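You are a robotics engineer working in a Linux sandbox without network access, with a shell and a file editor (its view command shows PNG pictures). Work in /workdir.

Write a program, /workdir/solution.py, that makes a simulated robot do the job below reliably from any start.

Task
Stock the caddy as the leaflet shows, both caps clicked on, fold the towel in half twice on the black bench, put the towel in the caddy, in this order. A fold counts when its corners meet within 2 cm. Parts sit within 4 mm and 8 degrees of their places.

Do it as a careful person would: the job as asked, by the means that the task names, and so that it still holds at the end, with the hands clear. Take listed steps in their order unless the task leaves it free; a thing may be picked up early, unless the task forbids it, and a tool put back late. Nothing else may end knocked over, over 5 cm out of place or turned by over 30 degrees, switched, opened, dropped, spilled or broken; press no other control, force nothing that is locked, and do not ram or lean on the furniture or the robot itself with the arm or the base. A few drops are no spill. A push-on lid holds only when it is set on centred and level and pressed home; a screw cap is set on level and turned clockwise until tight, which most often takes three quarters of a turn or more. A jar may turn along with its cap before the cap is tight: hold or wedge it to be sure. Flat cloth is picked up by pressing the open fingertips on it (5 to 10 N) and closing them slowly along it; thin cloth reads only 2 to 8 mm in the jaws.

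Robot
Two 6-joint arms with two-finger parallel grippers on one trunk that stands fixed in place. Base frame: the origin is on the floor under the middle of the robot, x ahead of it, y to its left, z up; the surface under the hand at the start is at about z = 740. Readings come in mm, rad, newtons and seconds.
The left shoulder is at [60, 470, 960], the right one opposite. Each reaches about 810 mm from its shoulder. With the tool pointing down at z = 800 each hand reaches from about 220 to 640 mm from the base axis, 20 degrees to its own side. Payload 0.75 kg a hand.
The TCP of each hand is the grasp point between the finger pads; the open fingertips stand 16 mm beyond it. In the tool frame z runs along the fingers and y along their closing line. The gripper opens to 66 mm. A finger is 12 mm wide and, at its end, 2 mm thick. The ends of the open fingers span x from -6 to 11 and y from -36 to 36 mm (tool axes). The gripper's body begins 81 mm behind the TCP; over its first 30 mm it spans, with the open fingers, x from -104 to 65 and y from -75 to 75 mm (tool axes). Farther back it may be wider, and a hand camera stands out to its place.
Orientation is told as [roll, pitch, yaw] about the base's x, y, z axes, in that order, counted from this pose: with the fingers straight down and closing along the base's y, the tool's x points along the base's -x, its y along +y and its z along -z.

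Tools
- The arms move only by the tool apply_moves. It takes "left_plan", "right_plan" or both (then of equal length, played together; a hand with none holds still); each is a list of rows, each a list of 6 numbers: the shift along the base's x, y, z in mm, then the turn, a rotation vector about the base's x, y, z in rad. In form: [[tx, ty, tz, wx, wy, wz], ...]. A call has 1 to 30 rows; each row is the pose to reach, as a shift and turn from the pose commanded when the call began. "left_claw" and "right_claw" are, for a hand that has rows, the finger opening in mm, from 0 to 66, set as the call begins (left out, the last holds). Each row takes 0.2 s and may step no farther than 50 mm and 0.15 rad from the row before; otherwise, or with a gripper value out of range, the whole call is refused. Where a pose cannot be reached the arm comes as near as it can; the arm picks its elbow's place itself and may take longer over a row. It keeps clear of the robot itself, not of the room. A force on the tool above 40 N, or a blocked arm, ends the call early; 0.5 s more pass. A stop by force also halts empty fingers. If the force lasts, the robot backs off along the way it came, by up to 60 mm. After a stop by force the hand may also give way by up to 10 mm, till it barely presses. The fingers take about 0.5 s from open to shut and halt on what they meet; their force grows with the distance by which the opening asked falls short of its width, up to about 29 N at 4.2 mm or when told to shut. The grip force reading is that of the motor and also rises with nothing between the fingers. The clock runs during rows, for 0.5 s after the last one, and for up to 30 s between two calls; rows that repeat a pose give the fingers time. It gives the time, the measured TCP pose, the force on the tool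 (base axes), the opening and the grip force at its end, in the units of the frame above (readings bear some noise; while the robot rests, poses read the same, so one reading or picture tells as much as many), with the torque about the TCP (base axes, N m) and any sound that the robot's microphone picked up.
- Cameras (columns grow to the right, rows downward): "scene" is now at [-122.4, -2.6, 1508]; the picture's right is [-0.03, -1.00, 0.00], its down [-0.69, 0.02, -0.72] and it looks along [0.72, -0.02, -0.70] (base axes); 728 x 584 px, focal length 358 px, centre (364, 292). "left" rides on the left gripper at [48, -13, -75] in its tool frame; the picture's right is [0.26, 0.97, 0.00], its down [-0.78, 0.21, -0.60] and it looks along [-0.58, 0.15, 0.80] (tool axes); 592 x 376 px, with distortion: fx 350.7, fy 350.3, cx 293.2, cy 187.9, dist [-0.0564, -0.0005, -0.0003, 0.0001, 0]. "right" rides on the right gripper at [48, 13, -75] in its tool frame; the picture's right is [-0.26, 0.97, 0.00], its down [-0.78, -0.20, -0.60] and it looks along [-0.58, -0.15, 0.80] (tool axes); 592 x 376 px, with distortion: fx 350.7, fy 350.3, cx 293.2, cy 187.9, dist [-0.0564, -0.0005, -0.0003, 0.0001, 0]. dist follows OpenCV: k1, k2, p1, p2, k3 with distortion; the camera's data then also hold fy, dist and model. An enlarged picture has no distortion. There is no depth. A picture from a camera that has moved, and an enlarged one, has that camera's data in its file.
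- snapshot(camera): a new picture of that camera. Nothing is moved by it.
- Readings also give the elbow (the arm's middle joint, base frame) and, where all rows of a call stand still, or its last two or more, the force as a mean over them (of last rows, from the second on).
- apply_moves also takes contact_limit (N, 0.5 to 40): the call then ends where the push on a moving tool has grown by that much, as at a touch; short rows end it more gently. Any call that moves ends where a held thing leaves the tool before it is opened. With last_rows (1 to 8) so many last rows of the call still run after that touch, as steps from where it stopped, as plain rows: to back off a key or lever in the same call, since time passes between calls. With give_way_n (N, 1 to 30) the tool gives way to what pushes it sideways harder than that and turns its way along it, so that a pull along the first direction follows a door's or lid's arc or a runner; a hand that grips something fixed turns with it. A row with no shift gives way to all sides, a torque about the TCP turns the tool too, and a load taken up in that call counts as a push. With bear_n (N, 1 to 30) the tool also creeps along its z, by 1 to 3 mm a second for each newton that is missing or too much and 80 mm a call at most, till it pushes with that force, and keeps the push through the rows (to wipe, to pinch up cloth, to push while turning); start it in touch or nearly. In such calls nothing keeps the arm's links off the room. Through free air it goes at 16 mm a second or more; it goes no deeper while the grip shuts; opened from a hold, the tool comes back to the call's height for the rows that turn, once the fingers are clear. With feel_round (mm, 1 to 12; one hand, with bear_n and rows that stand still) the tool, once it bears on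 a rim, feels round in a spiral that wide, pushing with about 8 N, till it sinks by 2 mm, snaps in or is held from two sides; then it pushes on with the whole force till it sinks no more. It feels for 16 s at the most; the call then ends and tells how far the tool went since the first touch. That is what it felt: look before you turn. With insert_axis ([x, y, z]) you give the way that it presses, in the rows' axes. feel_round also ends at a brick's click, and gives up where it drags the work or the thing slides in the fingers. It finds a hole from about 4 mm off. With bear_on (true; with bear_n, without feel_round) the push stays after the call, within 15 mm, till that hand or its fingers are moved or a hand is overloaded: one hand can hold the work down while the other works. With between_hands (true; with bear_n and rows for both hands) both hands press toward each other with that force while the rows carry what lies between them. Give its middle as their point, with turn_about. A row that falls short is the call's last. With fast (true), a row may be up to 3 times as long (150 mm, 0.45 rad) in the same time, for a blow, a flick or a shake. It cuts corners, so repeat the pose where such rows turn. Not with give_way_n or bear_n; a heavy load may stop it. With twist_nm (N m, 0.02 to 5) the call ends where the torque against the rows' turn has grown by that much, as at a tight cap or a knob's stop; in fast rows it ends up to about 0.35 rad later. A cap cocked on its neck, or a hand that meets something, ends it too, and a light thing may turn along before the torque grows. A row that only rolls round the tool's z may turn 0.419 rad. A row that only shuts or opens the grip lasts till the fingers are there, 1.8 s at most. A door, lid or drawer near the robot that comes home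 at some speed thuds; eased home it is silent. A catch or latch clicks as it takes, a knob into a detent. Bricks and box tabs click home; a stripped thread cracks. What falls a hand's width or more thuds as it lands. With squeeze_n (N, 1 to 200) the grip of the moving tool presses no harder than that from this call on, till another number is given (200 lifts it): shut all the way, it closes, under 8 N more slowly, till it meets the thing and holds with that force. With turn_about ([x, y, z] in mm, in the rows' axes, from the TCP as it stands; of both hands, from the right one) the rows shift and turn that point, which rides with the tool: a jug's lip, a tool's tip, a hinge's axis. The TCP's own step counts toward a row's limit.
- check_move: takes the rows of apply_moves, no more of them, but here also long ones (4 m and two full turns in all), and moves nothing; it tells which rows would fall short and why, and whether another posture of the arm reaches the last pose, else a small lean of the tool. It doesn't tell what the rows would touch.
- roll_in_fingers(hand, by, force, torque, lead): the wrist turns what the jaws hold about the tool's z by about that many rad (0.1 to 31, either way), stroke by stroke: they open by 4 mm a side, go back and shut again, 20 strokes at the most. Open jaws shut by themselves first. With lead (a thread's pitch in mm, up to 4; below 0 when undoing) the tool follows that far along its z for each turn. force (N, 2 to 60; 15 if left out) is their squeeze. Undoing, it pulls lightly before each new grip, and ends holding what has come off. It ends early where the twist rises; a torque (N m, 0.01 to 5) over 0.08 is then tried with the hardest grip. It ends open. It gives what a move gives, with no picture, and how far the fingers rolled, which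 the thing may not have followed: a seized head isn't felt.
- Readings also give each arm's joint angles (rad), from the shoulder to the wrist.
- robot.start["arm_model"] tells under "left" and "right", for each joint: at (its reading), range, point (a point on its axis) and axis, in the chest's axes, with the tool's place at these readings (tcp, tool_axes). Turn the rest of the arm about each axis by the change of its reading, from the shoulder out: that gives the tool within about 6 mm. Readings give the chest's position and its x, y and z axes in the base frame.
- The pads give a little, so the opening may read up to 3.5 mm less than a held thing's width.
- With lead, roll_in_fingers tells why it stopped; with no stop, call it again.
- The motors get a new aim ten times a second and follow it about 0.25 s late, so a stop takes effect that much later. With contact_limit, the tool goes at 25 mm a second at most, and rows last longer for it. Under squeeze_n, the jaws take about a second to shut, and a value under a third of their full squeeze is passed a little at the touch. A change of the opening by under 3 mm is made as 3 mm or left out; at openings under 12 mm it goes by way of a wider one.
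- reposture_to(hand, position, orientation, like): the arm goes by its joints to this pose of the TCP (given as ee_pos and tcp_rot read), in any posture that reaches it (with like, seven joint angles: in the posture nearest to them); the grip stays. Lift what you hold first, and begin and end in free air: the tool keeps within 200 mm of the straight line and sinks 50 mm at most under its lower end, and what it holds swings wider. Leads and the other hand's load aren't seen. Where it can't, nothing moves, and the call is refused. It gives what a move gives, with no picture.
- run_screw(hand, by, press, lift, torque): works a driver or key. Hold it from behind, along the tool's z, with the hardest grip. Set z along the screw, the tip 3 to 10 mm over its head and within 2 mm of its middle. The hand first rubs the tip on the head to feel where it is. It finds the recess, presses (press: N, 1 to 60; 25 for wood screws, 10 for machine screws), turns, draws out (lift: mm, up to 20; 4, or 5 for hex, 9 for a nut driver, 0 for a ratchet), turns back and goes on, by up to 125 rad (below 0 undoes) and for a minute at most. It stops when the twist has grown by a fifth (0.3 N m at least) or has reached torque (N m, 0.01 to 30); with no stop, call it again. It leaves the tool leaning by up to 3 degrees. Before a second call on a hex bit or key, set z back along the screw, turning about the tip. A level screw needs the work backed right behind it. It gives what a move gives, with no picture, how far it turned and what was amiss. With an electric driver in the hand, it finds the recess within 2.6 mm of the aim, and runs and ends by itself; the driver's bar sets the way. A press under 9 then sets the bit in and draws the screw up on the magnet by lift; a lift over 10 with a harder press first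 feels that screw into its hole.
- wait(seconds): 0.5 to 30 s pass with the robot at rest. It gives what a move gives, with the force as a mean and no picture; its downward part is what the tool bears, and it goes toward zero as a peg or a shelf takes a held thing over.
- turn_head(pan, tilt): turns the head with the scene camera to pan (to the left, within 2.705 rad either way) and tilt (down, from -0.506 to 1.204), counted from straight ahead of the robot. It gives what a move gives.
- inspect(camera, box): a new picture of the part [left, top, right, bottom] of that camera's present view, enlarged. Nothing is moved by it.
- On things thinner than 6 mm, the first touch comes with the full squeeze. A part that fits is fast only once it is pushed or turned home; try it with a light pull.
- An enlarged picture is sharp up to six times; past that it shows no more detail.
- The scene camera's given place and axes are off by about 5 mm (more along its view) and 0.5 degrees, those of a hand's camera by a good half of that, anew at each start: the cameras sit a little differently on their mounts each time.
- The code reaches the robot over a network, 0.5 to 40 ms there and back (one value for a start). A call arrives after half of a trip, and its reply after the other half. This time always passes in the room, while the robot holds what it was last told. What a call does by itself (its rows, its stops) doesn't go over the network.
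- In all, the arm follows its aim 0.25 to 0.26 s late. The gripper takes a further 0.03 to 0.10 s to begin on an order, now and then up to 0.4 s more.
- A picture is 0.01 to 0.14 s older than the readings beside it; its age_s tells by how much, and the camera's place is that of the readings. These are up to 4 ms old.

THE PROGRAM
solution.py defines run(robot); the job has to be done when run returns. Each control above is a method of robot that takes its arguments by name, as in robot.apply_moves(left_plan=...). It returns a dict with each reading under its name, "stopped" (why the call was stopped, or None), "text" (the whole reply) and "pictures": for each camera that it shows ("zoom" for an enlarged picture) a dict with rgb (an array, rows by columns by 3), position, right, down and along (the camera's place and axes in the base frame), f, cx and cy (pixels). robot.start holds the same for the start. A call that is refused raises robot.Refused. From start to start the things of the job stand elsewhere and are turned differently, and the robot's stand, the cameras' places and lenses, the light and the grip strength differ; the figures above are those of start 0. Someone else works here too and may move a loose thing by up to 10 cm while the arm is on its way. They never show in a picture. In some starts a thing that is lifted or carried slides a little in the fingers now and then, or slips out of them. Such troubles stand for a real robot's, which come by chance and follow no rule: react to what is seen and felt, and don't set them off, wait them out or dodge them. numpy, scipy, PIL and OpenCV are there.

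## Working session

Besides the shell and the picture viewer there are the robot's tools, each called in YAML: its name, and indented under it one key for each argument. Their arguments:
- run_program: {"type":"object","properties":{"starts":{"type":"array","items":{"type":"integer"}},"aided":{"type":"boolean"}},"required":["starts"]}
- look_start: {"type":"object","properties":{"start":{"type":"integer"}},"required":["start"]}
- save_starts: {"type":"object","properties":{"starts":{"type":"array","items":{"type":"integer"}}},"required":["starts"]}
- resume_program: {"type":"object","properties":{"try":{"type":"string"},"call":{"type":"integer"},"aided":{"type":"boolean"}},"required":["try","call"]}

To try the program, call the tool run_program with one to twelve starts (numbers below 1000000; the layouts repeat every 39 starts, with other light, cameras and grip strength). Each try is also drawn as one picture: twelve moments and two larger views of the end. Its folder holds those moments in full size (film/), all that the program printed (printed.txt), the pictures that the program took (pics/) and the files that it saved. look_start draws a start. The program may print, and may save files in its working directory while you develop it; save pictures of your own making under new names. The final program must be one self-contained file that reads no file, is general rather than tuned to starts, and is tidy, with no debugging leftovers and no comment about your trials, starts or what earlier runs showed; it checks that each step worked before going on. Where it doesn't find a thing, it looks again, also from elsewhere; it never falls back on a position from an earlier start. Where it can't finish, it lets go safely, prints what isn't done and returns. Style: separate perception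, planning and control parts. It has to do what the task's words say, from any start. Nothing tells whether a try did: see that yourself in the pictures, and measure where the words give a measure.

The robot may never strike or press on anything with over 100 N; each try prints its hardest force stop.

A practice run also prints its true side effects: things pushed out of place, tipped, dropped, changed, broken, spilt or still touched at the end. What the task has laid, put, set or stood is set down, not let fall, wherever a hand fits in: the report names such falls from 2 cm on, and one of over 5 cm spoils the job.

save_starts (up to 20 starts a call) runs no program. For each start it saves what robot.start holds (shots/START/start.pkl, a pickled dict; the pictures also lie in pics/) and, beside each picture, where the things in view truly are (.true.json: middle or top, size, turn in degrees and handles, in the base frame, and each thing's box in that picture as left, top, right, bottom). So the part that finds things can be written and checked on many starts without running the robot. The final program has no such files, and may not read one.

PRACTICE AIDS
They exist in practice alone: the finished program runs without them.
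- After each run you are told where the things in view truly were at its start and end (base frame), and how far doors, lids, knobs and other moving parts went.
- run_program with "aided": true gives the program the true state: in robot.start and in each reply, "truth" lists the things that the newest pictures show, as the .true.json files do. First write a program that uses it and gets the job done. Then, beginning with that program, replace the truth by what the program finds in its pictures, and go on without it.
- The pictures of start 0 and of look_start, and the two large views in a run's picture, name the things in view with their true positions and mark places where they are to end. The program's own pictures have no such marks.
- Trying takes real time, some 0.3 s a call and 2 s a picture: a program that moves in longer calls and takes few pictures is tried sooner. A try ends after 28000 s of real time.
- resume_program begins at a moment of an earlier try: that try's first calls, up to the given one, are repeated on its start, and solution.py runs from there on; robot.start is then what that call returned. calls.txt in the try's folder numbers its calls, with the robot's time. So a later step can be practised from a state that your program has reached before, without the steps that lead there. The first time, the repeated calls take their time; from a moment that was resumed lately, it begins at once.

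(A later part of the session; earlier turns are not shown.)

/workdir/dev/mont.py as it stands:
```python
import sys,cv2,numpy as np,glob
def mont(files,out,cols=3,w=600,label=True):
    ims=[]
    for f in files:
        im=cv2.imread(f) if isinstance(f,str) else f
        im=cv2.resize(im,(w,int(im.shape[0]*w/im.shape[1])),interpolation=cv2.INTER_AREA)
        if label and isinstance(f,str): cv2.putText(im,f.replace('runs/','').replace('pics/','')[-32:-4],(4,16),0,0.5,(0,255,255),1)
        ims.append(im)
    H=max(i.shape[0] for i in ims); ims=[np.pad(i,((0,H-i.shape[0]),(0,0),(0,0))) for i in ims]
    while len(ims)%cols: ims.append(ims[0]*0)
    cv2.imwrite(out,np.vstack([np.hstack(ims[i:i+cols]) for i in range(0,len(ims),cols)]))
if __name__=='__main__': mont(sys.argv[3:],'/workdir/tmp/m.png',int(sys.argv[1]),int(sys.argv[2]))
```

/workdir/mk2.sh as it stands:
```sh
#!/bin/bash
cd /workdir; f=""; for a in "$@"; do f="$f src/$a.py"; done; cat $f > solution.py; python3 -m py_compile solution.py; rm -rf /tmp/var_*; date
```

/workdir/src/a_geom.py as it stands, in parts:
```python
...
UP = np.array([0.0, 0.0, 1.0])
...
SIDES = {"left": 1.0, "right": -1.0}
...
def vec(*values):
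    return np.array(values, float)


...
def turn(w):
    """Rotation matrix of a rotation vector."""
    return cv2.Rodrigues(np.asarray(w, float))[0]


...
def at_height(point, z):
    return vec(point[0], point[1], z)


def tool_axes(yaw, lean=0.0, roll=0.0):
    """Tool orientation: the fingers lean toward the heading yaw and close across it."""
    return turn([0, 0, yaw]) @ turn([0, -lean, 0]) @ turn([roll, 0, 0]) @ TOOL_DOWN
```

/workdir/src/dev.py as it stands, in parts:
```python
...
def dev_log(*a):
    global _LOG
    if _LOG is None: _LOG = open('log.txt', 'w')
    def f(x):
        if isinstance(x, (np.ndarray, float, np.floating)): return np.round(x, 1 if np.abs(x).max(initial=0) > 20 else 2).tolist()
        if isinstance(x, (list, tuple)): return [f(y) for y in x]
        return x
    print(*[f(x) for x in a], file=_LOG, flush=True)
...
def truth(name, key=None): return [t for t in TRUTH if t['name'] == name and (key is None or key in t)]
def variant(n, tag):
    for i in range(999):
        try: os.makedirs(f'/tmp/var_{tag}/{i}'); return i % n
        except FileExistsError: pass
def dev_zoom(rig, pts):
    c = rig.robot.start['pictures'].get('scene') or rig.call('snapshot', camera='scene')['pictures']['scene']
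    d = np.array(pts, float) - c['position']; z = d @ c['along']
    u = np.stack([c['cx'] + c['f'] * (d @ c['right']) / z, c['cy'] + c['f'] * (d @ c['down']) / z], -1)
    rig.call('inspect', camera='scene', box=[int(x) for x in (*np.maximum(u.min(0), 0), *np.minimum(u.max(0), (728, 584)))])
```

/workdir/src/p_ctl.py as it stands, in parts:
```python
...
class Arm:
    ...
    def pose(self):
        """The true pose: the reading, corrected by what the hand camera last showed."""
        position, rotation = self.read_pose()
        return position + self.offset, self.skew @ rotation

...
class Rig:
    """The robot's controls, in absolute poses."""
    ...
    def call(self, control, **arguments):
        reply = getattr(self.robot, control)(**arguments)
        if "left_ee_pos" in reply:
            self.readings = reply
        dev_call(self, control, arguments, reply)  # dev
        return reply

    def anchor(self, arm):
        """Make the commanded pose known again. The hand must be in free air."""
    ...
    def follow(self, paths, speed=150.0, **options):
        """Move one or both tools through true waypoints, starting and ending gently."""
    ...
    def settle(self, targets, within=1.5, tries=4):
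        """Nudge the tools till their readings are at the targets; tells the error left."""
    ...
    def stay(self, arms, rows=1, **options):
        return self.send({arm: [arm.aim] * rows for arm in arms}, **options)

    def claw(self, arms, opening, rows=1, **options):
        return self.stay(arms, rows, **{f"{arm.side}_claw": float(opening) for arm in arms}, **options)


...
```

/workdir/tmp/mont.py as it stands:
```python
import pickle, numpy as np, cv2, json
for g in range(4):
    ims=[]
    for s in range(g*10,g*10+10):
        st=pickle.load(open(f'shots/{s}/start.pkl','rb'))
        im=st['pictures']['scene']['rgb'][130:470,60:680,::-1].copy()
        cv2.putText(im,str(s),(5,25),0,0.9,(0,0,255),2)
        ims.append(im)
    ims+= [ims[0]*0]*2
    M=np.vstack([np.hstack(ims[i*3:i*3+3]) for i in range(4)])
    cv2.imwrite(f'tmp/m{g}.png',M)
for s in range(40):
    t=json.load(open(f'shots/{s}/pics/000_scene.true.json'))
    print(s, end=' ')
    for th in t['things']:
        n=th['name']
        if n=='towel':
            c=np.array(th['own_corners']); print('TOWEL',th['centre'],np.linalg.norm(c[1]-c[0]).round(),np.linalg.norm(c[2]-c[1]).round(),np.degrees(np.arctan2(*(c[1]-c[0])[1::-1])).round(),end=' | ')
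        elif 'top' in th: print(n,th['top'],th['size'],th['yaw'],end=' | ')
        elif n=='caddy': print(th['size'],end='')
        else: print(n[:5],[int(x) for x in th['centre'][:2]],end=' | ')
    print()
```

View /workdir/tmp/m.png

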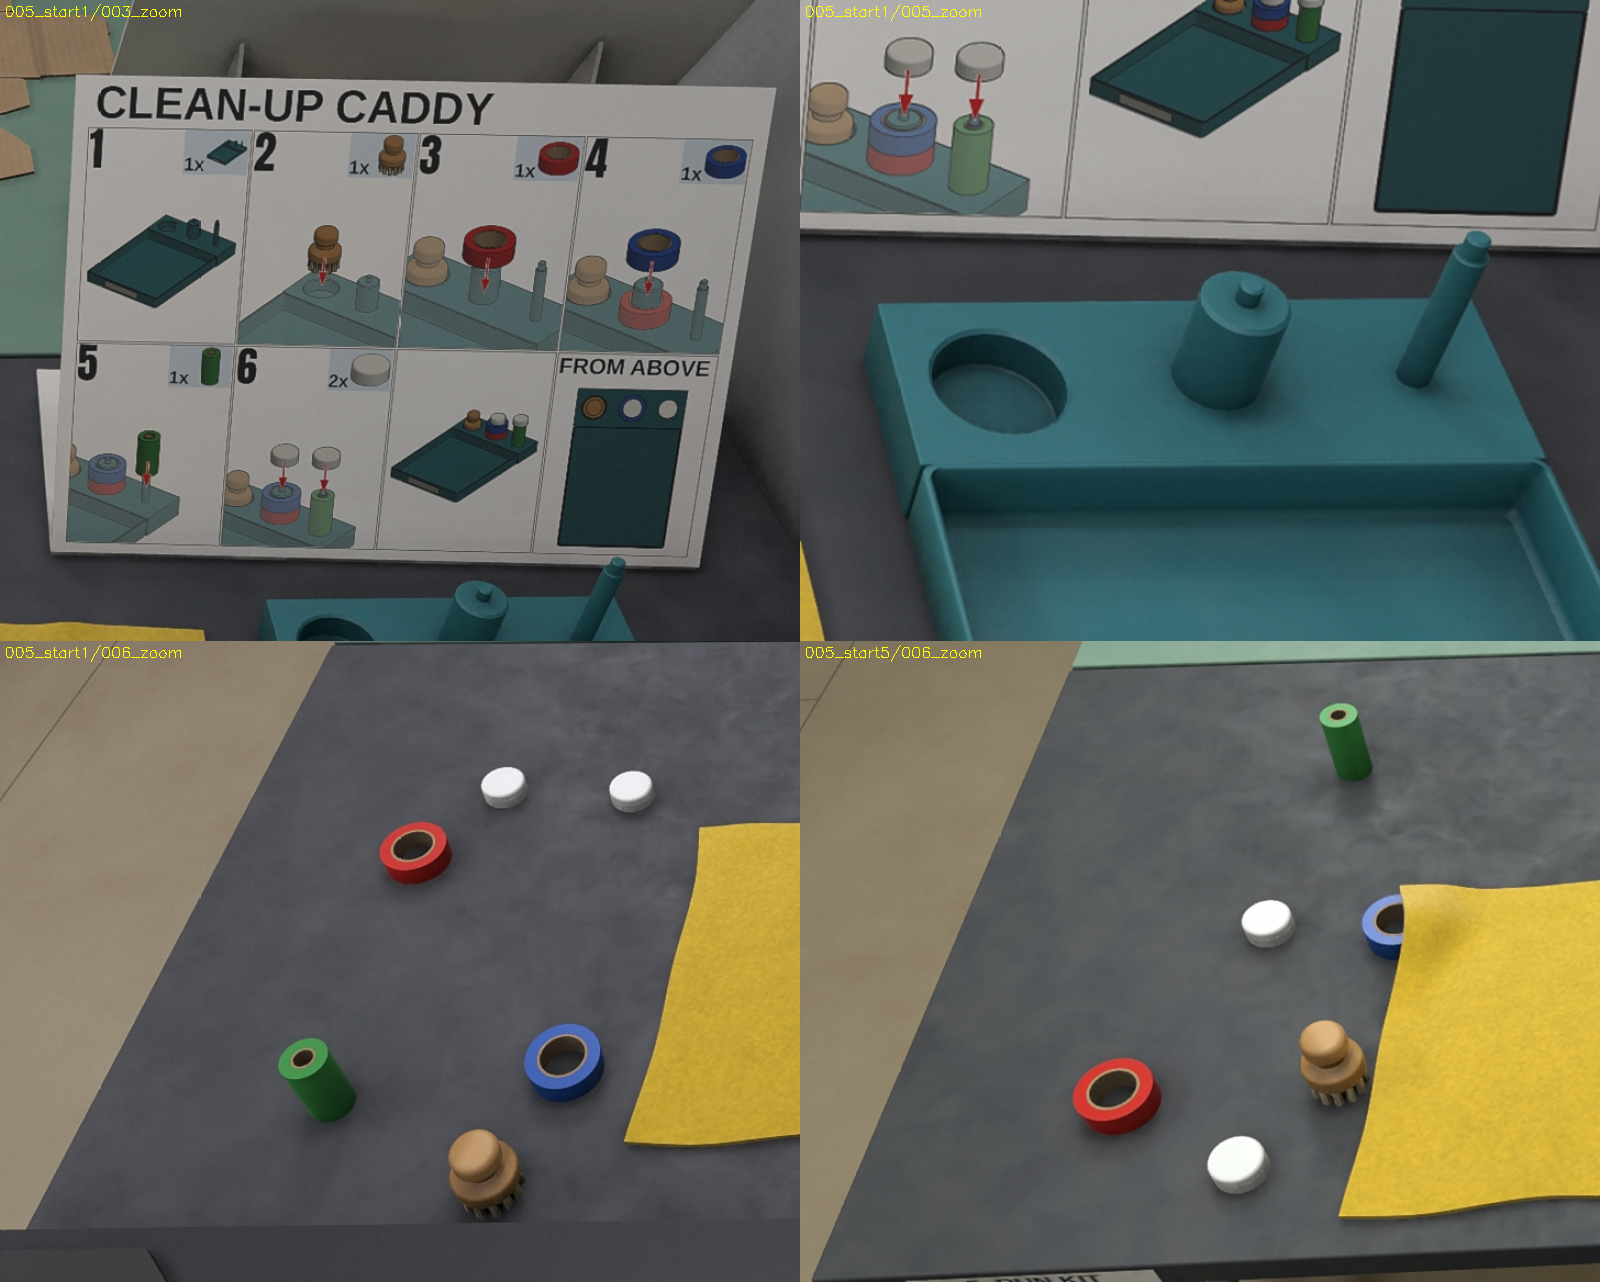

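```bash
cd /workdir && cat > src/x_fold1.py <<'E'
def corners(rig,tag=''):
    rig.call('snapshot',camera='scene'); t=truth('towel')[0]; C=np.array(t['own_corners']); dev_log('TOWEL',tag,C,t['top_z'],t['lies_open']); return C
def pinch(rig,arms):
    for a in arms:
        rig.stay([a],3,bear_n=7)
        rig.claw([a],0,8,bear_n=7,squeeze_n=6); rig.claw([a],0,1,squeeze_n=200)
def fold1(rig,v):
    A=list(rig.arms.values())
    for a in A: rig.anchor(a)
    rig.follow({a:[(vec(380,SIDES[a.side]*300,930),tool_axes(0))] for a in A},speed=200)
    C=corners(rig); full=[[200,280,740],[200,-280,740],[650,280,860],[650,-280,860]]
    L,R=rig.left,rig.right
    far={R:C[2],L:C[3]}; near={R:C[1],L:C[0]}; sg={L:1,R:-1}
    d=np.radians
    # yaw at pinch, yaw at end, opening, inset x,y of TCP, rise, end height, end tilt about y, end x offset
    V=[(45,45,44,20,20,120,25,0,0),(45,90,44,20,20,120,25,0,0),(45,90,44,20,20,120,25,30,0),(45,135,44,20,20,120,25,30,0),
       (90,90,44,24,14,120,25,0,0),(90,90,44,24,14,120,25,30,0),(90,90,36,18,14,120,25,30,0),(90,90,44,14,14,120,25,30,0),
       (0,0,44,4,22,120,35,40,0),(0,90,44,6,22,120,30,30,0),(45,90,44,14,14,120,25,30,0),(45,45,44,20,20,120,35,35,0)]
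    yaw0,yaw1,op,inx,iny,rise,end,tilt,ex=V[v]; dev_log('RES',V[v])
    G={a:at_height(far[a]+[-inx,-sg[a]*iny,0],772) for a in A}; O={a:tool_axes(-sg[a]*d(yaw0)) for a in A}
    rig.follow({a:[(G[a]+20*UP,O[a]),(G[a],O[a])] for a in A},left_claw=op,right_claw=op)
    rig.settle({a:(G[a],O[a]) for a in A})
    rig.follow({a:[(G[a]-10*UP,O[a])] for a in A})
    pinch(rig,A)
    P={a:a.pose()[0] for a in A}
    rig.follow({a:[(P[a]+[0,0,30],O[a])] for a in A},speed=60)
    dev_log('RES op',[a.opening for a in A])
    for a in A: rig.anchor(a)
    rig.call('snapshot',camera='left')
    # drag outward
    out=max(0,320-min(near[a][0] for a in A))
    for a in A: P[a]=P[a]+[out,0,0]
    rig.follow({a:[(P[a]+[0,0,20],O[a])] for a in A},speed=80)
    C=corners(rig,'dragged'); near={R:C[1],L:C[0]}
    E={a:at_height(near[a]+[ex,-sg[a]*iny,0],760+end) for a in A}
    def arc(a,t): return P[a]+(E[a]-P[a])*(1-np.cos(t*np.pi))/2+[0,0,rise*np.sin(t*np.pi)], turn([0,-d(tilt)*t,0])@tool_axes(-sg[a]*d(yaw0+(yaw1-yaw0)*min(1,2*t)))
    rig.follow({a:[arc(a,t) for t in np.linspace(.1,1,10)] for a in A},speed=100)
    dev_zoom(rig,full); C=corners(rig,'end'); dev_log('RES held',C[3]-L.pose()[0],C[2]-R.pose()[0],'near moved',C[0]-near[L],C[1]-near[R]); rig.call('snapshot',camera='left')
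    rig.claw(A,30,2)
    rig.follow({a:[(a.pose()[0]+[-25,0,30],a.pose()[1]),(vec(330,sg[a]*420,950),tool_axes(0))] for a in A})
    dev_zoom(rig,[[280,260,740],[280,-260,740],[520,260,760],[520,-260,760]]); C=corners(rig,'done'); dev_log('RES ERR',C[3]-C[0],C[2]-C[1])
def run(robot):
    rig=Rig(robot); v=variant(12,'f'); dev_log('VARIANT',v); fold1(rig,v)
E
./mk2.sh a_geom dev k_kin p_ctl x_fold1
cat > dev/res.sh <<'E'
#!/bin/bash
# usage: res.sh runprefix [pattern]
cd /workdir/runs; for d in ${1}_*; do echo "$(grep -h VARIANT $d/log.txt | awk '{printf "%02d",$2}') $d $(grep -hE "^(${2:-RES})" $d/log.txt | sed 's/RES//; s/\.0\b//g; s/, /,/g' | tr '\n' '|')"; done | sort
E
chmod +x dev/res.sh
```

```text
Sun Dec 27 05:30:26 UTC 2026
```

run_program:
  starts: [14,53,92,131,170,209,248,287,326,365,404,443]
  aided: true

```text
start 14: the program ran to its end; ended at 44 s after 29 calls; force stops 0; side effects: none; picture: runs/012_start14/film.png
truly, at the start (base frame, mm): round brush middle [488.0, 400.0, 768.0], turned -170.0 degrees; red tape roll middle [432.0, 273.0, 749.0], turned -108.0 degrees; blue tape roll middle [345.0, 325.0, 749.0], turned -36.0 degrees; waste bag roll middle [616.0, 442.0, 770.0], turned 18.0 degrees; peg cap middle [678.0, 197.0, 748.0], turned 102.0 degrees; peg cap middle [422.0, 397.0, 748.0], turned -113.0 degrees; towel middle [401.0, -3.0, 743.0], its own corners [[248.0, 205.0, 743.0], [251.0, -197.0, 743.0], [548.0, -205.0, 743.0], [545.0, 197.0, 743.0]], 100% lying open; black bench top [564.0, -30.0, 740.0], turned 0.0 degrees; caddy top [410.0, -375.0, 744.0], turned -90.0 degrees; caddy middle [448.0, -375.0, 790.0], turned -90.0 degrees
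truly, at the end (base frame, mm): round brush middle [488.0, 400.0, 768.0], turned -170.0 degrees; red tape roll middle [432.0, 273.0, 749.0], turned -108.0 degrees; blue tape roll middle [345.0, 325.0, 749.0], turned -36.0 degrees; waste bag roll middle [616.0, 442.0, 770.0], turned 18.0 degrees; peg cap middle [678.0, 197.0, 748.0], turned 102.0 degrees; peg cap middle [422.0, 397.0, 748.0], turned -113.0 degrees; towel middle [443.0, 109.0, 749.0], its own corners [[360.0, 300.0, 745.0], [337.0, -94.0, 743.0], [608.0, -20.0, 743.0], [369.0, 262.0, 768.0]], 65% lying open; black bench top [564.0, -30.0, 740.0], turned 0.0 degrees; caddy top [410.0, -375.0, 744.0], turned -90.0 degrees; caddy middle [448.0, -375.0, 790.0], turned -90.0 degrees; leaflet middle [766.0, -401.0, 873.0], turned -83.0 degrees

start 53: the program ran to its end; ended at 46 s after 31 calls; force stops 0; side effects: none; picture: runs/012_start53/film.png
truly, at the start (base frame, mm): round brush middle [488.0, 400.0, 768.0], turned -170.0 degrees; red tape roll middle [432.0, 273.0, 749.0], turned -108.0 degrees; blue tape roll middle [345.0, 325.0, 749.0], turned -36.0 degrees; waste bag roll middle [616.0, 442.0, 770.0], turned 18.0 degrees; peg cap middle [678.0, 197.0, 748.0], turned 102.0 degrees; peg cap middle [422.0, 397.0, 748.0], turned -113.0 degrees; towel middle [401.0, -3.0, 743.0], its own corners [[248.0, 205.0, 743.0], [251.0, -197.0, 743.0], [548.0, -205.0, 743.0], [545.0, 197.0, 743.0]], 100% lying open; black bench top [564.0, -30.0, 740.0], turned 0.0 degrees; caddy top [410.0, -375.0, 744.0], turned -90.0 degrees; caddy middle [448.0, -375.0, 790.0], turned -90.0 degrees
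truly, at the end (base frame, mm): round brush middle [488.0, 400.0, 768.0], turned -170.0 degrees; red tape roll middle [435.0, 281.0, 749.0], turned -102.0 degrees; blue tape roll middle [345.0, 325.0, 749.0], turned -36.0 degrees; waste bag roll middle [616.0, 442.0, 770.0], turned 18.0 degrees; peg cap middle [678.0, 197.0, 748.0], turned 102.0 degrees; peg cap middle [422.0, 397.0, 748.0], turned -113.0 degrees; towel middle [519.0, 227.0, 750.0], its own corners [[550.0, 366.0, 743.0], [369.0, 38.0, 743.0], [651.0, 91.0, 743.0], [617.0, 416.0, 743.0]], 62% lying open; black bench top [564.0, -30.0, 740.0], turned 0.0 degrees; caddy top [410.0, -375.0, 744.0], turned -90.0 degrees; caddy middle [448.0, -375.0, 790.0], turned -90.0 degrees; leaflet middle [766.0, -401.0, 873.0], turned -83.0 degrees

start 92: the program ran to its end; ended at 47 s after 31 calls; force stops 0; side effects: none; picture: runs/012_start92/film.png
truly, at the start (base frame, mm): round brush middle [488.0, 400.0, 768.0], turned -170.0 degrees; red tape roll middle [432.0, 273.0, 749.0], turned -108.0 degrees; blue tape roll middle [345.0, 325.0, 749.0], turned -36.0 degrees; waste bag roll middle [616.0, 442.0, 770.0], turned 18.0 degrees; peg cap middle [678.0, 197.0, 748.0], turned 102.0 degrees; peg cap middle [422.0, 397.0, 748.0], turned -113.0 degrees; towel middle [401.0, -3.0, 743.0], its own corners [[248.0, 205.0, 743.0], [251.0, -197.0, 743.0], [548.0, -205.0, 743.0], [545.0, 197.0, 743.0]], 100% lying open; black bench top [564.0, -30.0, 740.0], turned 0.0 degrees; caddy top [410.0, -375.0, 744.0], turned -90.0 degrees; caddy middle [448.0, -375.0, 790.0], turned -90.0 degrees
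truly, at the end (base frame, mm): round brush middle [488.0, 400.0, 768.0], turned -170.0 degrees; red tape roll middle [432.0, 273.0, 749.0], turned -108.0 degrees; blue tape roll middle [345.0, 325.0, 749.0], turned -36.0 degrees; waste bag roll middle [616.0, 442.0, 770.0], turned 18.0 degrees; peg cap middle [678.0, 197.0, 748.0], turned 102.0 degrees; peg cap middle [422.0, 397.0, 748.0], turned -113.0 degrees; towel middle [454.0, 76.0, 750.0], its own corners [[389.0, 265.0, 766.0], [381.0, -117.0, 743.0], [465.0, -95.0, 761.0], [545.0, 216.0, 759.0]], 41% lying open; black bench top [564.0, -30.0, 740.0], turned 0.0 degrees; caddy top [410.0, -375.0, 744.0], turned -90.0 degrees; caddy middle [448.0, -375.0, 790.0], turned -90.0 degrees; leaflet middle [766.0, -401.0, 873.0], turned -83.0 degrees

start 131: the program ran to its end; ended at 42 s after 28 calls; force stops 0; side effects: none; picture: runs/012_start131/film.png
truly, at the start (base frame, mm): round brush middle [488.0, 400.0, 768.0], turned -170.0 degrees; red tape roll middle [432.0, 273.0, 749.0], turned -108.0 degrees; blue tape roll middle [345.0, 325.0, 749.0], turned -36.0 degrees; waste bag roll middle [616.0, 442.0, 770.0], turned 18.0 degrees; peg cap middle [678.0, 197.0, 748.0], turned 102.0 degrees; peg cap middle [422.0, 397.0, 748.0], turned -113.0 degrees; towel middle [401.0, -3.0, 743.0], its own corners [[248.0, 205.0, 743.0], [251.0, -197.0, 743.0], [548.0, -205.0, 743.0], [545.0, 197.0, 743.0]], 100% lying open; black bench top [564.0, -30.0, 740.0], turned 0.0 degrees; caddy top [410.0, -375.0, 744.0], turned -90.0 degrees; caddy middle [448.0, -375.0, 790.0], turned -90.0 degrees
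truly, at the end (base frame, mm): round brush middle [488.0, 400.0, 768.0], turned -170.0 degrees; red tape roll middle [432.0, 273.0, 749.0], turned -108.0 degrees; blue tape roll middle [345.0, 325.0, 749.0], turned -36.0 degrees; waste bag roll middle [616.0, 442.0, 770.0], turned 18.0 degrees; peg cap middle [678.0, 197.0, 748.0], turned 102.0 degrees; peg cap middle [422.0, 397.0, 748.0], turned -113.0 degrees; towel middle [420.0, 31.0, 751.0], its own corners [[287.0, 169.0, 743.0], [322.0, -117.0, 743.0], [608.0, -85.0, 743.0], [363.0, 95.0, 760.0]], 55% lying open; black bench top [564.0, -30.0, 740.0], turned 0.0 degrees; caddy top [410.0, -375.0, 744.0], turned -90.0 degrees; caddy middle [448.0, -375.0, 790.0], turned -90.0 degrees; leaflet middle [766.0, -401.0, 873.0], turned -83.0 degrees

start 170: the program ran to its end; ended at 41 s after 30 calls; force stops 0; side effects: none; picture: runs/012_start170/film.png
truly, at the start (base frame, mm): round brush middle [488.0, 400.0, 768.0], turned -170.0 degrees; red tape roll middle [432.0, 273.0, 749.0], turned -108.0 degrees; blue tape roll middle [345.0, 325.0, 749.0], turned -36.0 degrees; waste bag roll middle [616.0, 442.0, 770.0], turned 18.0 degrees; peg cap middle [678.0, 197.0, 748.0], turned 102.0 degrees; peg cap middle [422.0, 397.0, 748.0], turned -113.0 degrees; towel middle [401.0, -3.0, 743.0], its own corners [[248.0, 205.0, 743.0], [251.0, -197.0, 743.0], [548.0, -205.0, 743.0], [545.0, 197.0, 743.0]], 100% lying open; black bench top [564.0, -30.0, 740.0], turned 0.0 degrees; caddy top [410.0, -375.0, 744.0], turned -90.0 degrees
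truly, at the end (base frame, mm): round brush middle [488.0, 400.0, 768.0], turned -170.0 degrees; red tape roll middle [432.0, 273.0, 749.0], turned -108.0 degrees; blue tape roll middle [345.0, 325.0, 749.0], turned -36.0 degrees; waste bag roll middle [616.0, 442.0, 770.0], turned 18.0 degrees; peg cap middle [678.0, 197.0, 748.0], turned 102.0 degrees; peg cap middle [422.0, 397.0, 748.0], turned -113.0 degrees; towel middle [452.0, -10.0, 746.0], its own corners [[397.0, 194.0, 743.0], [413.0, -207.0, 743.0], [363.0, -206.0, 744.0], [371.0, 189.0, 743.0]], 57% lying open; black bench top [564.0, -30.0, 740.0], turned 0.0 degrees; caddy top [410.0, -375.0, 744.0], turned -90.0 degrees; caddy middle [448.0, -375.0, 790.0], turned -90.0 degrees; leaflet middle [766.0, -401.0, 873.0], turned -83.0 degrees

start 209: the program ran to its end; ended at 43 s after 30 calls; force stops 0; side effects: none; picture: runs/012_start209/film.png
truly, at the start (base frame, mm): round brush middle [488.0, 400.0, 768.0], turned -170.0 degrees; red tape roll middle [432.0, 273.0, 749.0], turned -108.0 degrees; blue tape roll middle [345.0, 325.0, 749.0], turned -36.0 degrees; waste bag roll middle [616.0, 442.0, 770.0], turned 18.0 degrees; peg cap middle [678.0, 197.0, 748.0], turned 102.0 degrees; peg cap middle [422.0, 397.0, 748.0], turned -113.0 degrees; towel middle [401.0, -3.0, 743.0], its own corners [[248.0, 205.0, 743.0], [251.0, -197.0, 743.0], [548.0, -205.0, 743.0], [545.0, 197.0, 743.0]], 100% lying open; black bench top [564.0, -30.0, 740.0], turned 0.0 degrees; caddy top [410.0, -375.0, 744.0], turned -90.0 degrees; caddy middle [448.0, -375.0, 790.0], turned -90.0 degrees
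truly, at the end (base frame, mm): round brush middle [488.0, 400.0, 768.0], turned -170.0 degrees; red tape roll middle [432.0, 273.0, 749.0], turned -108.0 degrees; blue tape roll middle [345.0, 325.0, 749.0], turned -36.0 degrees; waste bag roll middle [616.0, 442.0, 770.0], turned 18.0 degrees; peg cap middle [678.0, 197.0, 748.0], turned 102.0 degrees; peg cap middle [422.0, 397.0, 748.0], turned -113.0 degrees; towel middle [414.0, -61.0, 747.0], its own corners [[285.0, 147.0, 743.0], [350.0, -251.0, 743.0], [387.0, -269.0, 774.0], [567.0, 79.0, 743.0]], 67% lying open; black bench top [564.0, -30.0, 740.0], turned 0.0 degrees; caddy top [410.0, -375.0, 744.0], turned -90.0 degrees; caddy middle [448.0, -375.0, 790.0], turned -90.0 degrees; leaflet middle [766.0, -401.0, 873.0], turned -83.0 degrees

start 248: the program ran to its end; ended at 44 s after 30 calls; force stops 0; side effects: none; picture: runs/012_start248/film.png
truly, at the start (base frame, mm): round brush middle [488.0, 400.0, 768.0], turned -170.0 degrees; red tape roll middle [432.0, 273.0, 749.0], turned -108.0 degrees; blue tape roll middle [345.0, 325.0, 749.0], turned -36.0 degrees; waste bag roll middle [616.0, 442.0, 770.0], turned 18.0 degrees; peg cap middle [678.0, 197.0, 748.0], turned 102.0 degrees; peg cap middle [422.0, 397.0, 748.0], turned -113.0 degrees; towel middle [401.0, -3.0, 743.0], its own corners [[248.0, 205.0, 743.0], [251.0, -197.0, 743.0], [548.0, -205.0, 743.0], [545.0, 197.0, 743.0]], 100% lying open; black bench top [564.0, -30.0, 740.0], turned 0.0 degrees; caddy top [410.0, -375.0, 744.0], turned -90.0 degrees
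truly, at the end (base frame, mm): round brush middle [488.0, 400.0, 768.0], turned -170.0 degrees; red tape roll middle [432.0, 273.0, 749.0], turned -108.0 degrees; blue tape roll middle [345.0, 325.0, 749.0], turned -36.0 degrees; waste bag roll middle [616.0, 442.0, 770.0], turned 18.0 degrees; peg cap middle [678.0, 197.0, 748.0], turned 102.0 degrees; peg cap middle [422.0, 397.0, 748.0], turned -113.0 degrees; towel middle [421.0, -68.0, 747.0], its own corners [[290.0, 132.0, 743.0], [371.0, -263.0, 743.0], [374.0, -266.0, 773.0], [571.0, 72.0, 743.0]], 64% lying open; black bench top [564.0, -30.0, 740.0], turned 0.0 degrees; caddy top [410.0, -375.0, 744.0], turned -90.0 degrees; caddy middle [448.0, -375.0, 790.0], turned -90.0 degrees; leaflet middle [766.0, -401.0, 873.0], turned -83.0 degrees

start 287: the program ran to its end; ended at 40 s after 29 calls; force stops 0; side effects: none; picture: runs/012_start287/film.png
truly, at the start (base frame, mm): round brush middle [488.0, 400.0, 768.0], turned -170.0 degrees; red tape roll middle [432.0, 273.0, 749.0], turned -108.0 degrees; blue tape roll middle [345.0, 325.0, 749.0], turned -36.0 degrees; waste bag roll middle [616.0, 442.0, 770.0], turned 18.0 degrees; peg cap middle [678.0, 197.0, 748.0], turned 102.0 degrees; peg cap middle [422.0, 397.0, 748.0], turned -113.0 degrees; towel middle [401.0, -3.0, 743.0], its own corners [[248.0, 205.0, 743.0], [251.0, -197.0, 743.0], [548.0, -205.0, 743.0], [545.0, 197.0, 743.0]], 100% lying open; black bench top [564.0, -30.0, 740.0], turned 0.0 degrees; caddy top [410.0, -375.0, 744.0], turned -90.0 degrees; caddy middle [448.0, -375.0, 790.0], turned -90.0 degrees
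truly, at the end (base frame, mm): round brush middle [488.0, 400.0, 768.0], turned -170.0 degrees; red tape roll middle [432.0, 273.0, 749.0], turned -108.0 degrees; blue tape roll middle [345.0, 325.0, 749.0], turned -36.0 degrees; waste bag roll middle [616.0, 442.0, 770.0], turned 18.0 degrees; peg cap middle [678.0, 197.0, 748.0], turned 102.0 degrees; peg cap middle [422.0, 397.0, 748.0], turned -113.0 degrees; towel middle [446.0, 81.0, 750.0], its own corners [[405.0, 251.0, 758.0], [312.0, -93.0, 743.0], [588.0, -69.0, 743.0], [421.0, 246.0, 773.0]], 60% lying open; black bench top [564.0, -30.0, 740.0], turned 0.0 degrees; caddy top [410.0, -375.0, 744.0], turned -90.0 degrees; caddy middle [448.0, -375.0, 790.0], turned -90.0 degrees; leaflet middle [766.0, -401.0, 873.0], turned -83.0 degrees

start 326: the program ran to its end; ended at 39 s after 27 calls; force stops 0; side effects: none; picture: runs/012_start326/film.png
truly, at the start (base frame, mm): round brush middle [488.0, 400.0, 768.0], turned -170.0 degrees; red tape roll middle [432.0, 273.0, 749.0], turned -108.0 degrees; blue tape roll middle [345.0, 325.0, 749.0], turned -36.0 degrees; waste bag roll middle [616.0, 442.0, 770.0], turned 18.0 degrees; peg cap middle [678.0, 197.0, 748.0], turned 102.0 degrees; peg cap middle [422.0, 397.0, 748.0], turned -113.0 degrees; towel middle [401.0, -3.0, 743.0], its own corners [[248.0, 205.0, 743.0], [251.0, -197.0, 743.0], [548.0, -205.0, 743.0], [545.0, 197.0, 743.0]], 100% lying open; black bench top [564.0, -30.0, 740.0], turned 0.0 degrees; caddy top [410.0, -375.0, 744.0], turned -90.0 degrees; caddy middle [448.0, -375.0, 790.0], turned -90.0 degrees
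truly, at the end (base frame, mm): round brush middle [488.0, 400.0, 768.0], turned -170.0 degrees; red tape roll middle [432.0, 273.0, 749.0], turned -108.0 degrees; blue tape roll middle [345.0, 325.0, 749.0], turned -36.0 degrees; waste bag roll middle [616.0, 442.0, 770.0], turned 18.0 degrees; peg cap middle [678.0, 197.0, 748.0], turned 102.0 degrees; peg cap middle [422.0, 397.0, 748.0], turned -113.0 degrees; towel middle [436.0, 21.0, 748.0], its own corners [[376.0, 218.0, 743.0], [406.0, -182.0, 743.0], [412.0, -167.0, 755.0], [422.0, 212.0, 755.0]], 46% lying open; black bench top [564.0, -30.0, 740.0], turned 0.0 degrees; caddy top [410.0, -375.0, 744.0], turned -90.0 degrees; caddy middle [448.0, -375.0, 790.0], turned -90.0 degrees; leaflet middle [766.0, -401.0, 873.0], turned -83.0 degrees

start 365: the program ran to its end; ended at 40 s after 28 calls; force stops 0; side effects: none; picture: runs/012_start365/film.png
truly, at the start (base frame, mm): round brush middle [488.0, 400.0, 768.0], turned -170.0 degrees; red tape roll middle [432.0, 273.0, 749.0], turned -108.0 degrees; blue tape roll middle [345.0, 325.0, 749.0], turned -36.0 degrees; waste bag roll middle [616.0, 442.0, 770.0], turned 18.0 degrees; peg cap middle [678.0, 197.0, 748.0], turned 102.0 degrees; peg cap middle [422.0, 397.0, 748.0], turned -113.0 degrees; towel middle [401.0, -3.0, 743.0], its own corners [[248.0, 205.0, 743.0], [251.0, -197.0, 743.0], [548.0, -205.0, 743.0], [545.0, 197.0, 743.0]], 100% lying open; black bench top [564.0, -30.0, 740.0], turned 0.0 degrees; caddy top [410.0, -375.0, 744.0], turned -90.0 degrees; caddy middle [448.0, -375.0, 790.0], turned -90.0 degrees
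truly, at the end (base frame, mm): round brush middle [488.0, 400.0, 768.0], turned -170.0 degrees; red tape roll middle [432.0, 273.0, 749.0], turned -108.0 degrees; blue tape roll middle [345.0, 325.0, 749.0], turned -36.0 degrees; waste bag roll middle [616.0, 442.0, 770.0], turned 18.0 degrees; peg cap middle [678.0, 197.0, 748.0], turned 102.0 degrees; peg cap middle [422.0, 397.0, 748.0], turned -113.0 degrees; towel middle [426.0, -11.0, 748.0], its own corners [[362.0, 187.0, 743.0], [405.0, -212.0, 743.0], [432.0, -205.0, 754.0], [390.0, 188.0, 758.0]], 44% lying open; black bench top [564.0, -30.0, 740.0], turned 0.0 degrees; caddy top [410.0, -375.0, 744.0], turned -90.0 degrees; caddy middle [448.0, -375.0, 790.0], turned -90.0 degrees; leaflet middle [766.0, -401.0, 873.0], turned -83.0 degrees

start 404: the program ran to its end; ended at 42 s after 30 calls; force stops 0; side effects: none; picture: runs/012_start404/film.png
truly, at the start (base frame, mm): round brush middle [488.0, 400.0, 768.0], turned -170.0 degrees; red tape roll middle [432.0, 273.0, 749.0], turned -108.0 degrees; blue tape roll middle [345.0, 325.0, 749.0], turned -36.0 degrees; waste bag roll middle [616.0, 442.0, 770.0], turned 18.0 degrees; peg cap middle [678.0, 197.0, 748.0], turned 102.0 degrees; peg cap middle [422.0, 397.0, 748.0], turned -113.0 degrees; towel middle [401.0, -3.0, 743.0], its own corners [[248.0, 205.0, 743.0], [251.0, -197.0, 743.0], [548.0, -205.0, 743.0], [545.0, 197.0, 743.0]], 100% lying open; black bench top [564.0, -30.0, 740.0], turned 0.0 degrees; caddy top [410.0, -375.0, 744.0], turned -90.0 degrees; caddy middle [448.0, -375.0, 790.0], turned -90.0 degrees
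truly, at the end (base frame, mm): round brush middle [488.0, 400.0, 768.0], turned -170.0 degrees; red tape roll middle [432.0, 273.0, 749.0], turned -108.0 degrees; blue tape roll middle [345.0, 325.0, 749.0], turned -36.0 degrees; waste bag roll middle [616.0, 442.0, 770.0], turned 18.0 degrees; peg cap middle [678.0, 197.0, 748.0], turned 102.0 degrees; peg cap middle [422.0, 397.0, 748.0], turned -113.0 degrees; towel middle [442.0, -5.0, 749.0], its own corners [[398.0, 197.0, 743.0], [405.0, -201.0, 743.0], [441.0, -187.0, 754.0], [419.0, 193.0, 753.0]], 42% lying open; black bench top [564.0, -30.0, 740.0], turned 0.0 degrees; caddy top [410.0, -375.0, 744.0], turned -90.0 degrees; caddy middle [448.0, -375.0, 790.0], turned -90.0 degrees; leaflet middle [766.0, -401.0, 873.0], turned -83.0 degrees

start 443: the program ran to its end; ended at 42 s after 27 calls; force stops 1, the hardest at 40 N; side effects: none; picture: runs/012_start443/film.png
truly, at the start (base frame, mm): round brush middle [488.0, 400.0, 768.0], turned -170.0 degrees; red tape roll middle [432.0, 273.0, 749.0], turned -108.0 degrees; blue tape roll middle [345.0, 325.0, 749.0], turned -36.0 degrees; waste bag roll middle [616.0, 442.0, 770.0], turned 18.0 degrees; peg cap middle [678.0, 197.0, 748.0], turned 102.0 degrees; peg cap middle [422.0, 397.0, 748.0], turned -113.0 degrees; towel middle [401.0, -3.0, 743.0], its own corners [[248.0, 205.0, 743.0], [251.0, -197.0, 743.0], [548.0, -205.0, 743.0], [545.0, 197.0, 743.0]], 100% lying open; black bench top [564.0, -30.0, 740.0], turned 0.0 degrees; caddy top [410.0, -375.0, 744.0], turned -90.0 degrees
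truly, at the end (base frame, mm): round brush middle [488.0, 400.0, 768.0], turned -170.0 degrees; red tape roll middle [432.0, 273.0, 749.0], turned -108.0 degrees; blue tape roll middle [345.0, 325.0, 749.0], turned -36.0 degrees; waste bag roll middle [616.0, 442.0, 770.0], turned 18.0 degrees; peg cap middle [678.0, 197.0, 748.0], turned 102.0 degrees; peg cap middle [422.0, 397.0, 748.0], turned -113.0 degrees; towel middle [450.0, -103.0, 753.0], its own corners [[441.0, 145.0, 744.0], [381.0, -211.0, 743.0], [498.0, -253.0, 799.0], [451.0, -30.0, 777.0]], 40% lying open; black bench top [564.0, -30.0, 740.0], turned 0.0 degrees; caddy top [410.0, -375.0, 744.0], turned -90.0 degrees; caddy middle [448.0, -375.0, 790.0], turned -90.0 degrees
```

```bash
cd /workdir; dev/res.sh 012; grep -h "left the tool" runs/012*/log.txt | cut -c1-260 | head; python3 dev/mont.py 4 480 $(dev/res.sh 012 | awk '{print $2}' | while read d; do ls runs/$d/p/*left.png | head -1; done)
```

```text
00 012_start131  [45,45,44,20,20,120,25,0,0]| op [3.6,0]| held [-23.8,0.6,-17.7] [358.1,-104.2,-181.9] near moved [-100,-120,1] [20,-4,0]| ERR [76,-74,17] [286,32,0]|
01 012_start53  [45,90,44,20,20,120,25,0,0]| op [4.2,0]| held [-3.8,10.1,-22.1] [360.5,184.6,-42.4] near moved [157,95,-8] [80,150,0]| ERR [67,50,0] [282,53,0]|
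02 012_start404  [45,90,44,20,20,120,25,30,0]| op [5.9,3.6]| held [22,-1.8,-20.4] [23.7,-10.5,-26.7] near moved [-1,-2,0] [2,0,0]| ERR [21,-4,10] [36,14,11]|
03 012_start14  [45,135,44,20,20,120,25,30,0]| op [4.3,0]| held [15.7,-11,-17] [310.5,67.2,-48.9] near moved [-33,24,-9] [40,15,0]| ERR [9,-38,23] [271,74,0]|
04 012_start248  [90,90,44,24,14,120,25,0,0]| op [0.8,4.3]| held [297.4,-51.9,-43.2] [0.9,-13.2,-18.1] near moved [16,-6,0] [4,-9,0]| ERR [281,-60,0] [3,-3,30]|
05 012_start209  [90,90,44,24,14,120,25,30,0]| op [0.7,4]| held [291.2,-49.5,-62.9] [11.3,-12.9,-15.5] near moved [16,3,0] [-8,-2,0]| ERR [282,-68,0] [37,-18,31]|
06 012_start365  [90,90,36,18,14,120,25,30,0]| op [3.2,4]| held [10.4,13.9,-15.3] [10.7,-12.3,-14.5] near moved [-3,0,0] [0,1,0]| ERR [28,1,15] [27,7,11]|
07 012_start170  [90,90,44,14,14,120,25,30,0]| op [2.4,4]| held [7.6,10.8,-11.5] [11.1,-12.3,-13.8] near moved [0,0,0] [0,0,0]| ERR [-26,-5,0] [-50,1,1]|
08 012_start443  [0,0,44,4,22,120,35,40,0]| op [4.1,4.3]| held [4.6,6.2,-16.2] [5.1,-5.2,-12.6] near moved [4,9,0] [6,8,0]| ERR [10,-175,33] [117,-42,56]|
09 012_start92  [0,90,44,6,22,120,30,30,0]| op [4.1,4.4]| held [6.3,10.3,-27.1] [-5.7,-3.7,-14] near moved [17,1,0] [28,1,0]| ERR [156,-49,-7] [84,22,18]|
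10 012_start326  [45,90,44,14,14,120,25,30,0]| op [4.1,3.8]| held [11.1,-2.6,-13.7] [10.7,0.3,-14.1] near moved [-20,5,0] [12,7,0]| ERR [46,-6,12] [6,15,12]|
11 012_start287  [45,45,44,20,20,120,35,35,0]| op [4,0]| held [20.6,7.2,-21.3] [282.6,1.4,-51.7] near moved [6,-8,-24] [7,-2,0]| ERR [16,-5,15] [276,24,0]|
 # 14 23.9 apply L [519.7, 174.3, 778.7] F [1.1, -1.4, 0.2] op 3.6 R [525.9, -183.7, 777.7] F [6.2, 4.2, -0.4] op 0.0  ['stopped in row 4 (right hand): the held thing left the tool; the commanded pose is now the measured one']
 # 15 25.5 apply L [518.9, 170.7, 779.6] F [2.7, -2.7, 0.1] op 4.3 R [524.7, -181.3, 776.9] F [6.2, 4.1, 0.3] op 0.0  ['stopped in row 4 (right hand): the held thing left the tool; the commanded pose is now the measured one']
 # 17 28.3 apply L [519.2, 185.4, 779.2] F [6.6, -4.5, -0.6] op 0.7 R [521.9, -192.6, 779.4] F [5.8, 4.2, -0.3] op 4.0  ['stopped in row 4 (left hand): the held thing left the tool; the commanded pose is now the measured one']
 # 17 28.9 apply L [521.7, 180.0, 780.9] F [3.3, -3.2, 0.8] op 0.8 R [522.3, -191.3, 778.9] F [6.1, 3.8, -0.2] op 4.3  ['stopped in row 4 (left hand): the held thing left the tool; the commanded pose is now the measured one']
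 # 16 24.8 apply L [524.6, 175.8, 779.3] F [3.4, -1.9, 0.6] op 4.0 R [525.8, -182.2, 778.5] F [6.5, 3.2, -0.4] op 0.0  ['stopped in row 4 (right hand): the held thing left the tool; the commanded pose is now the measured one']
 # 17 25.7 apply L [526.2, 171.8, 779.9] F [3.4, -2.1, 0.9] op 4.2 R [524.2, -182.7, 778.9] F [6.3, 4.1, 0.6] op 0.0  ['stopped in row 4 (right hand): the held thing left the tool; the commanded pose is now the measured one']
```

View /workdir/tmp/m.png

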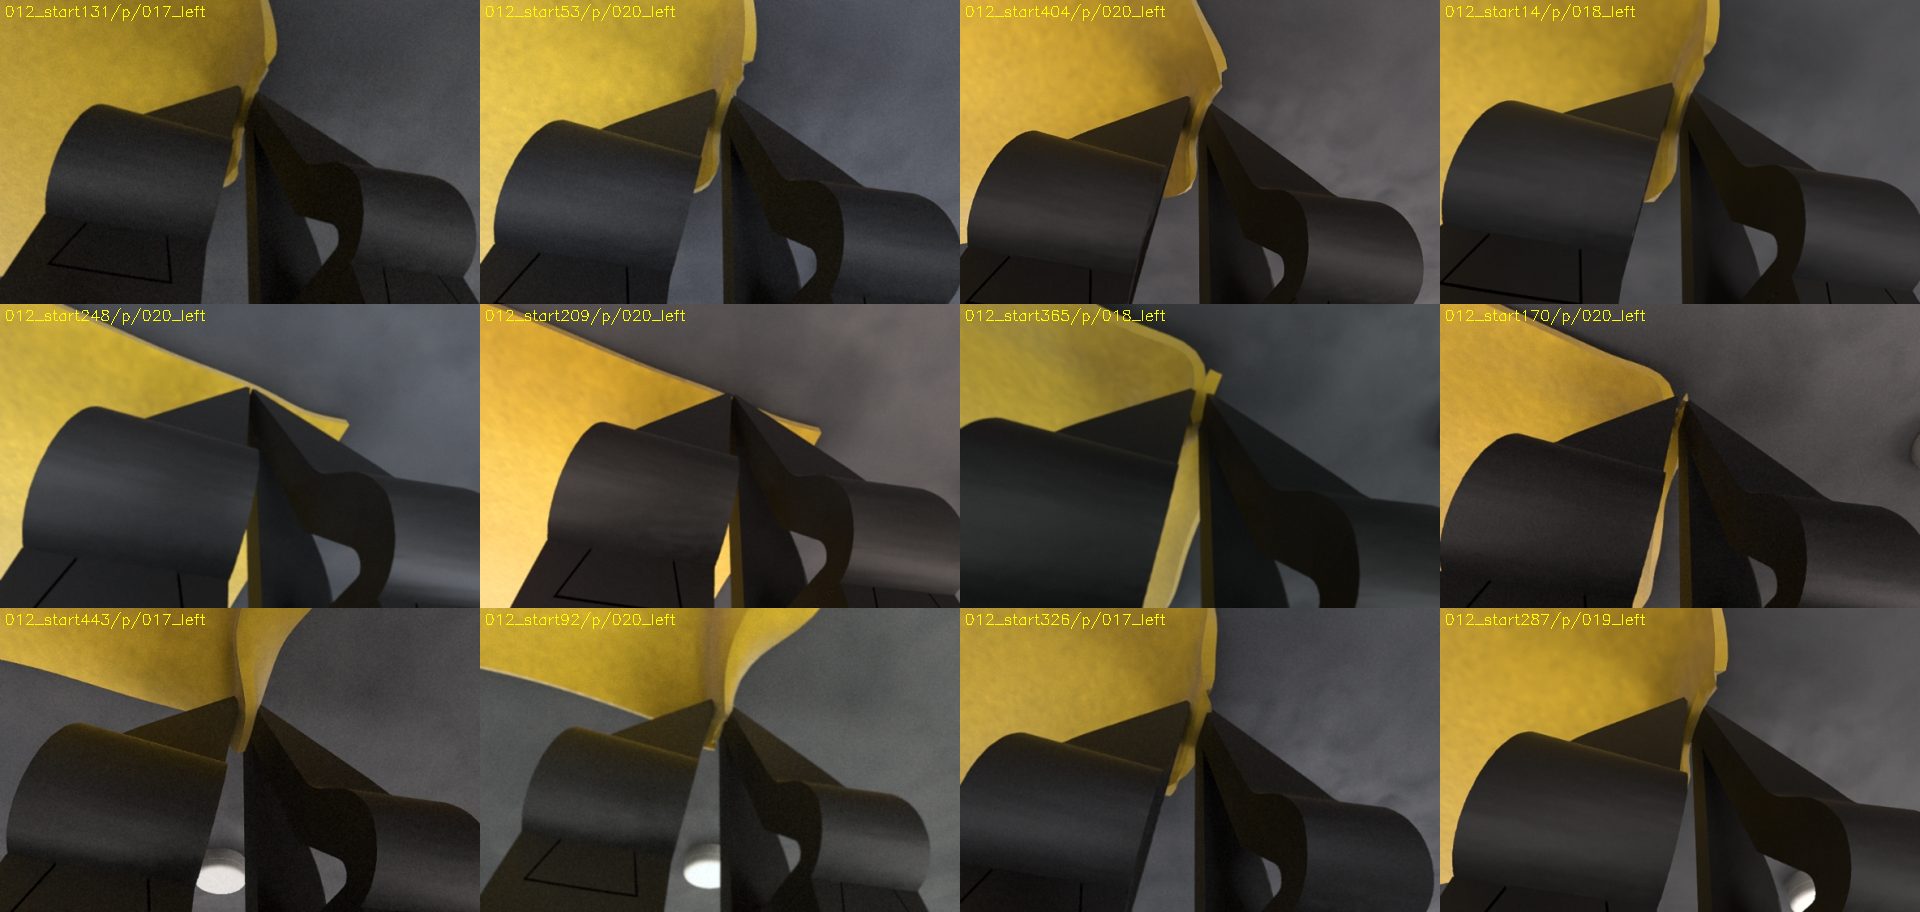

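```bash
cd /workdir && python3 dev/mont.py 4 480 $(for s in 404 365 170 443 92 326; do ls runs/012_start$s/p/*zoom.png; done); tail -12 runs/012_start443/log.txt | cut -c1-250; tail -9 runs/012_start53/log.txt | cut -c1-250
```

```text
RES op [4.1, 4.3]
 # 15 24.8 repos L [542.2, 164.3, 788.4] F [-2.1, 0.0, -4.6] op 4.0 {'hand': 'left'} 
 # 16 25.6 repos R [543.1, -170.2, 785.9] F [1.3, 0.0, -5.0] op 4.2 {'hand': 'right'} 
 # 18 28.6 apply L [610.2, 168.1, 883.7] F [-0.2, -0.9, -3.0] op 3.9 R [608.9, -170.9, 885.2] F [-2.3, -0.7, -3.9] op 4.2  
TOWEL dragged [[391.0, 209.0, 743.0], [395.0, -193.0, 743.0], [615.0, -170.0, 872.0], [617.0, 169.0, 869.0]] 886.0 0.76
 # 20 35.3 apply L [493.4, 166.8, 961.2] F [8.2, -9.7, 1.9] op 5.3 R [487.9, -157.8, 961.6] F [-3.9, -4.4, -3.1] op 6.4  ['the right forearm leant on something, up to 20 N', 'stopped in row 30 (right hand): the force on the tool passed its limit at 4
TOWEL end [[395.0, 218.0, 743.0], [401.0, -185.0, 743.0], [493.0, -163.0, 949.0], [498.0, 173.0, 945.0]] 972.0 0.32
RES held [4.6, 6.2, -16.2] [5.1, -5.2, -12.6] near moved [4.0, 9.0, 0.0] [6.0, 8.0, 0.0]
 # 24 37.0 apply L [492.7, 168.1, 961.9] F [-7.9, 9.6, -1.6] op 30.4 R [487.7, -157.8, 961.6] F [-3.2, -4.2, 0.1] op 30.5 {'left_claw': 30.0, 'right_claw': 30.0} 
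 # 25 41.4 apply L [329.4, 419.5, 961.9] F [5.2, -2.0, 0.3] op 30.4 R [328.6, -419.6, 959.6] F [6.8, 2.5, 1.0] op 30.5  
TOWEL done [[441.0, 145.0, 744.0], [381.0, -211.0, 743.0], [498.0, -253.0, 799.0], [451.0, -30.0, 777.0]] 799.0 0.4
RES ERR [10.0, -175.0, 33.0] [117.0, -42.0, 56.0]
TOWEL dragged [[388.0, 272.0, 751.0], [289.0, -113.0, 743.0], [573.0, -177.0, 743.0], [607.0, 166.0, 821.0]] 843.0 0.95
 # 23 36.4 apply L [538.6, 257.7, 919.4] F [-3.1, 2.0, -0.1] op 3.8 R [316.7, -101.3, 848.6] F [2.2, 0.7, 1.8] op 0.0  
 # 24 38.5 apply L [557.8, 309.9, 952.1] F [8.2, -4.4, -1.9] op 3.8 R [290.5, -93.6, 785.4] F [0.7, 0.6, 2.6] op 0.0  
TOWEL end [[545.0, 367.0, 743.0], [369.0, 37.0, 743.0], [651.0, 91.0, 743.0], [554.0, 320.0, 930.0]] 952.0 0.53
RES held [-3.8, 10.1, -22.1] [360.5, 184.6, -42.4] near moved [157.0, 95.0, -8.0] [80.0, 150.0, 0.0]
 # 28 39.7 apply L [557.9, 310.0, 953.3] F [14.8, -9.6, -0.2] op 29.7 R [289.8, -93.6, 784.3] F [1.7, 0.3, 2.8] op 30.1 {'left_claw': 30.0, 'right_claw': 30.0} 
 # 29 46.0 apply L [330.4, 420.1, 950.2] F [6.8, -1.1, 1.7] op 29.7 R [330.2, -419.0, 949.4] F [-1.3, 0.4, -4.8] op 30.1  
TOWEL done [[550.0, 366.0, 743.0], [369.0, 38.0, 743.0], [651.0, 91.0, 743.0], [617.0, 416.0, 743.0]] 794.0 0.62
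RES ERR [67.0, 50.0, 0.0] [282.0, 53.0, 0.0]
```

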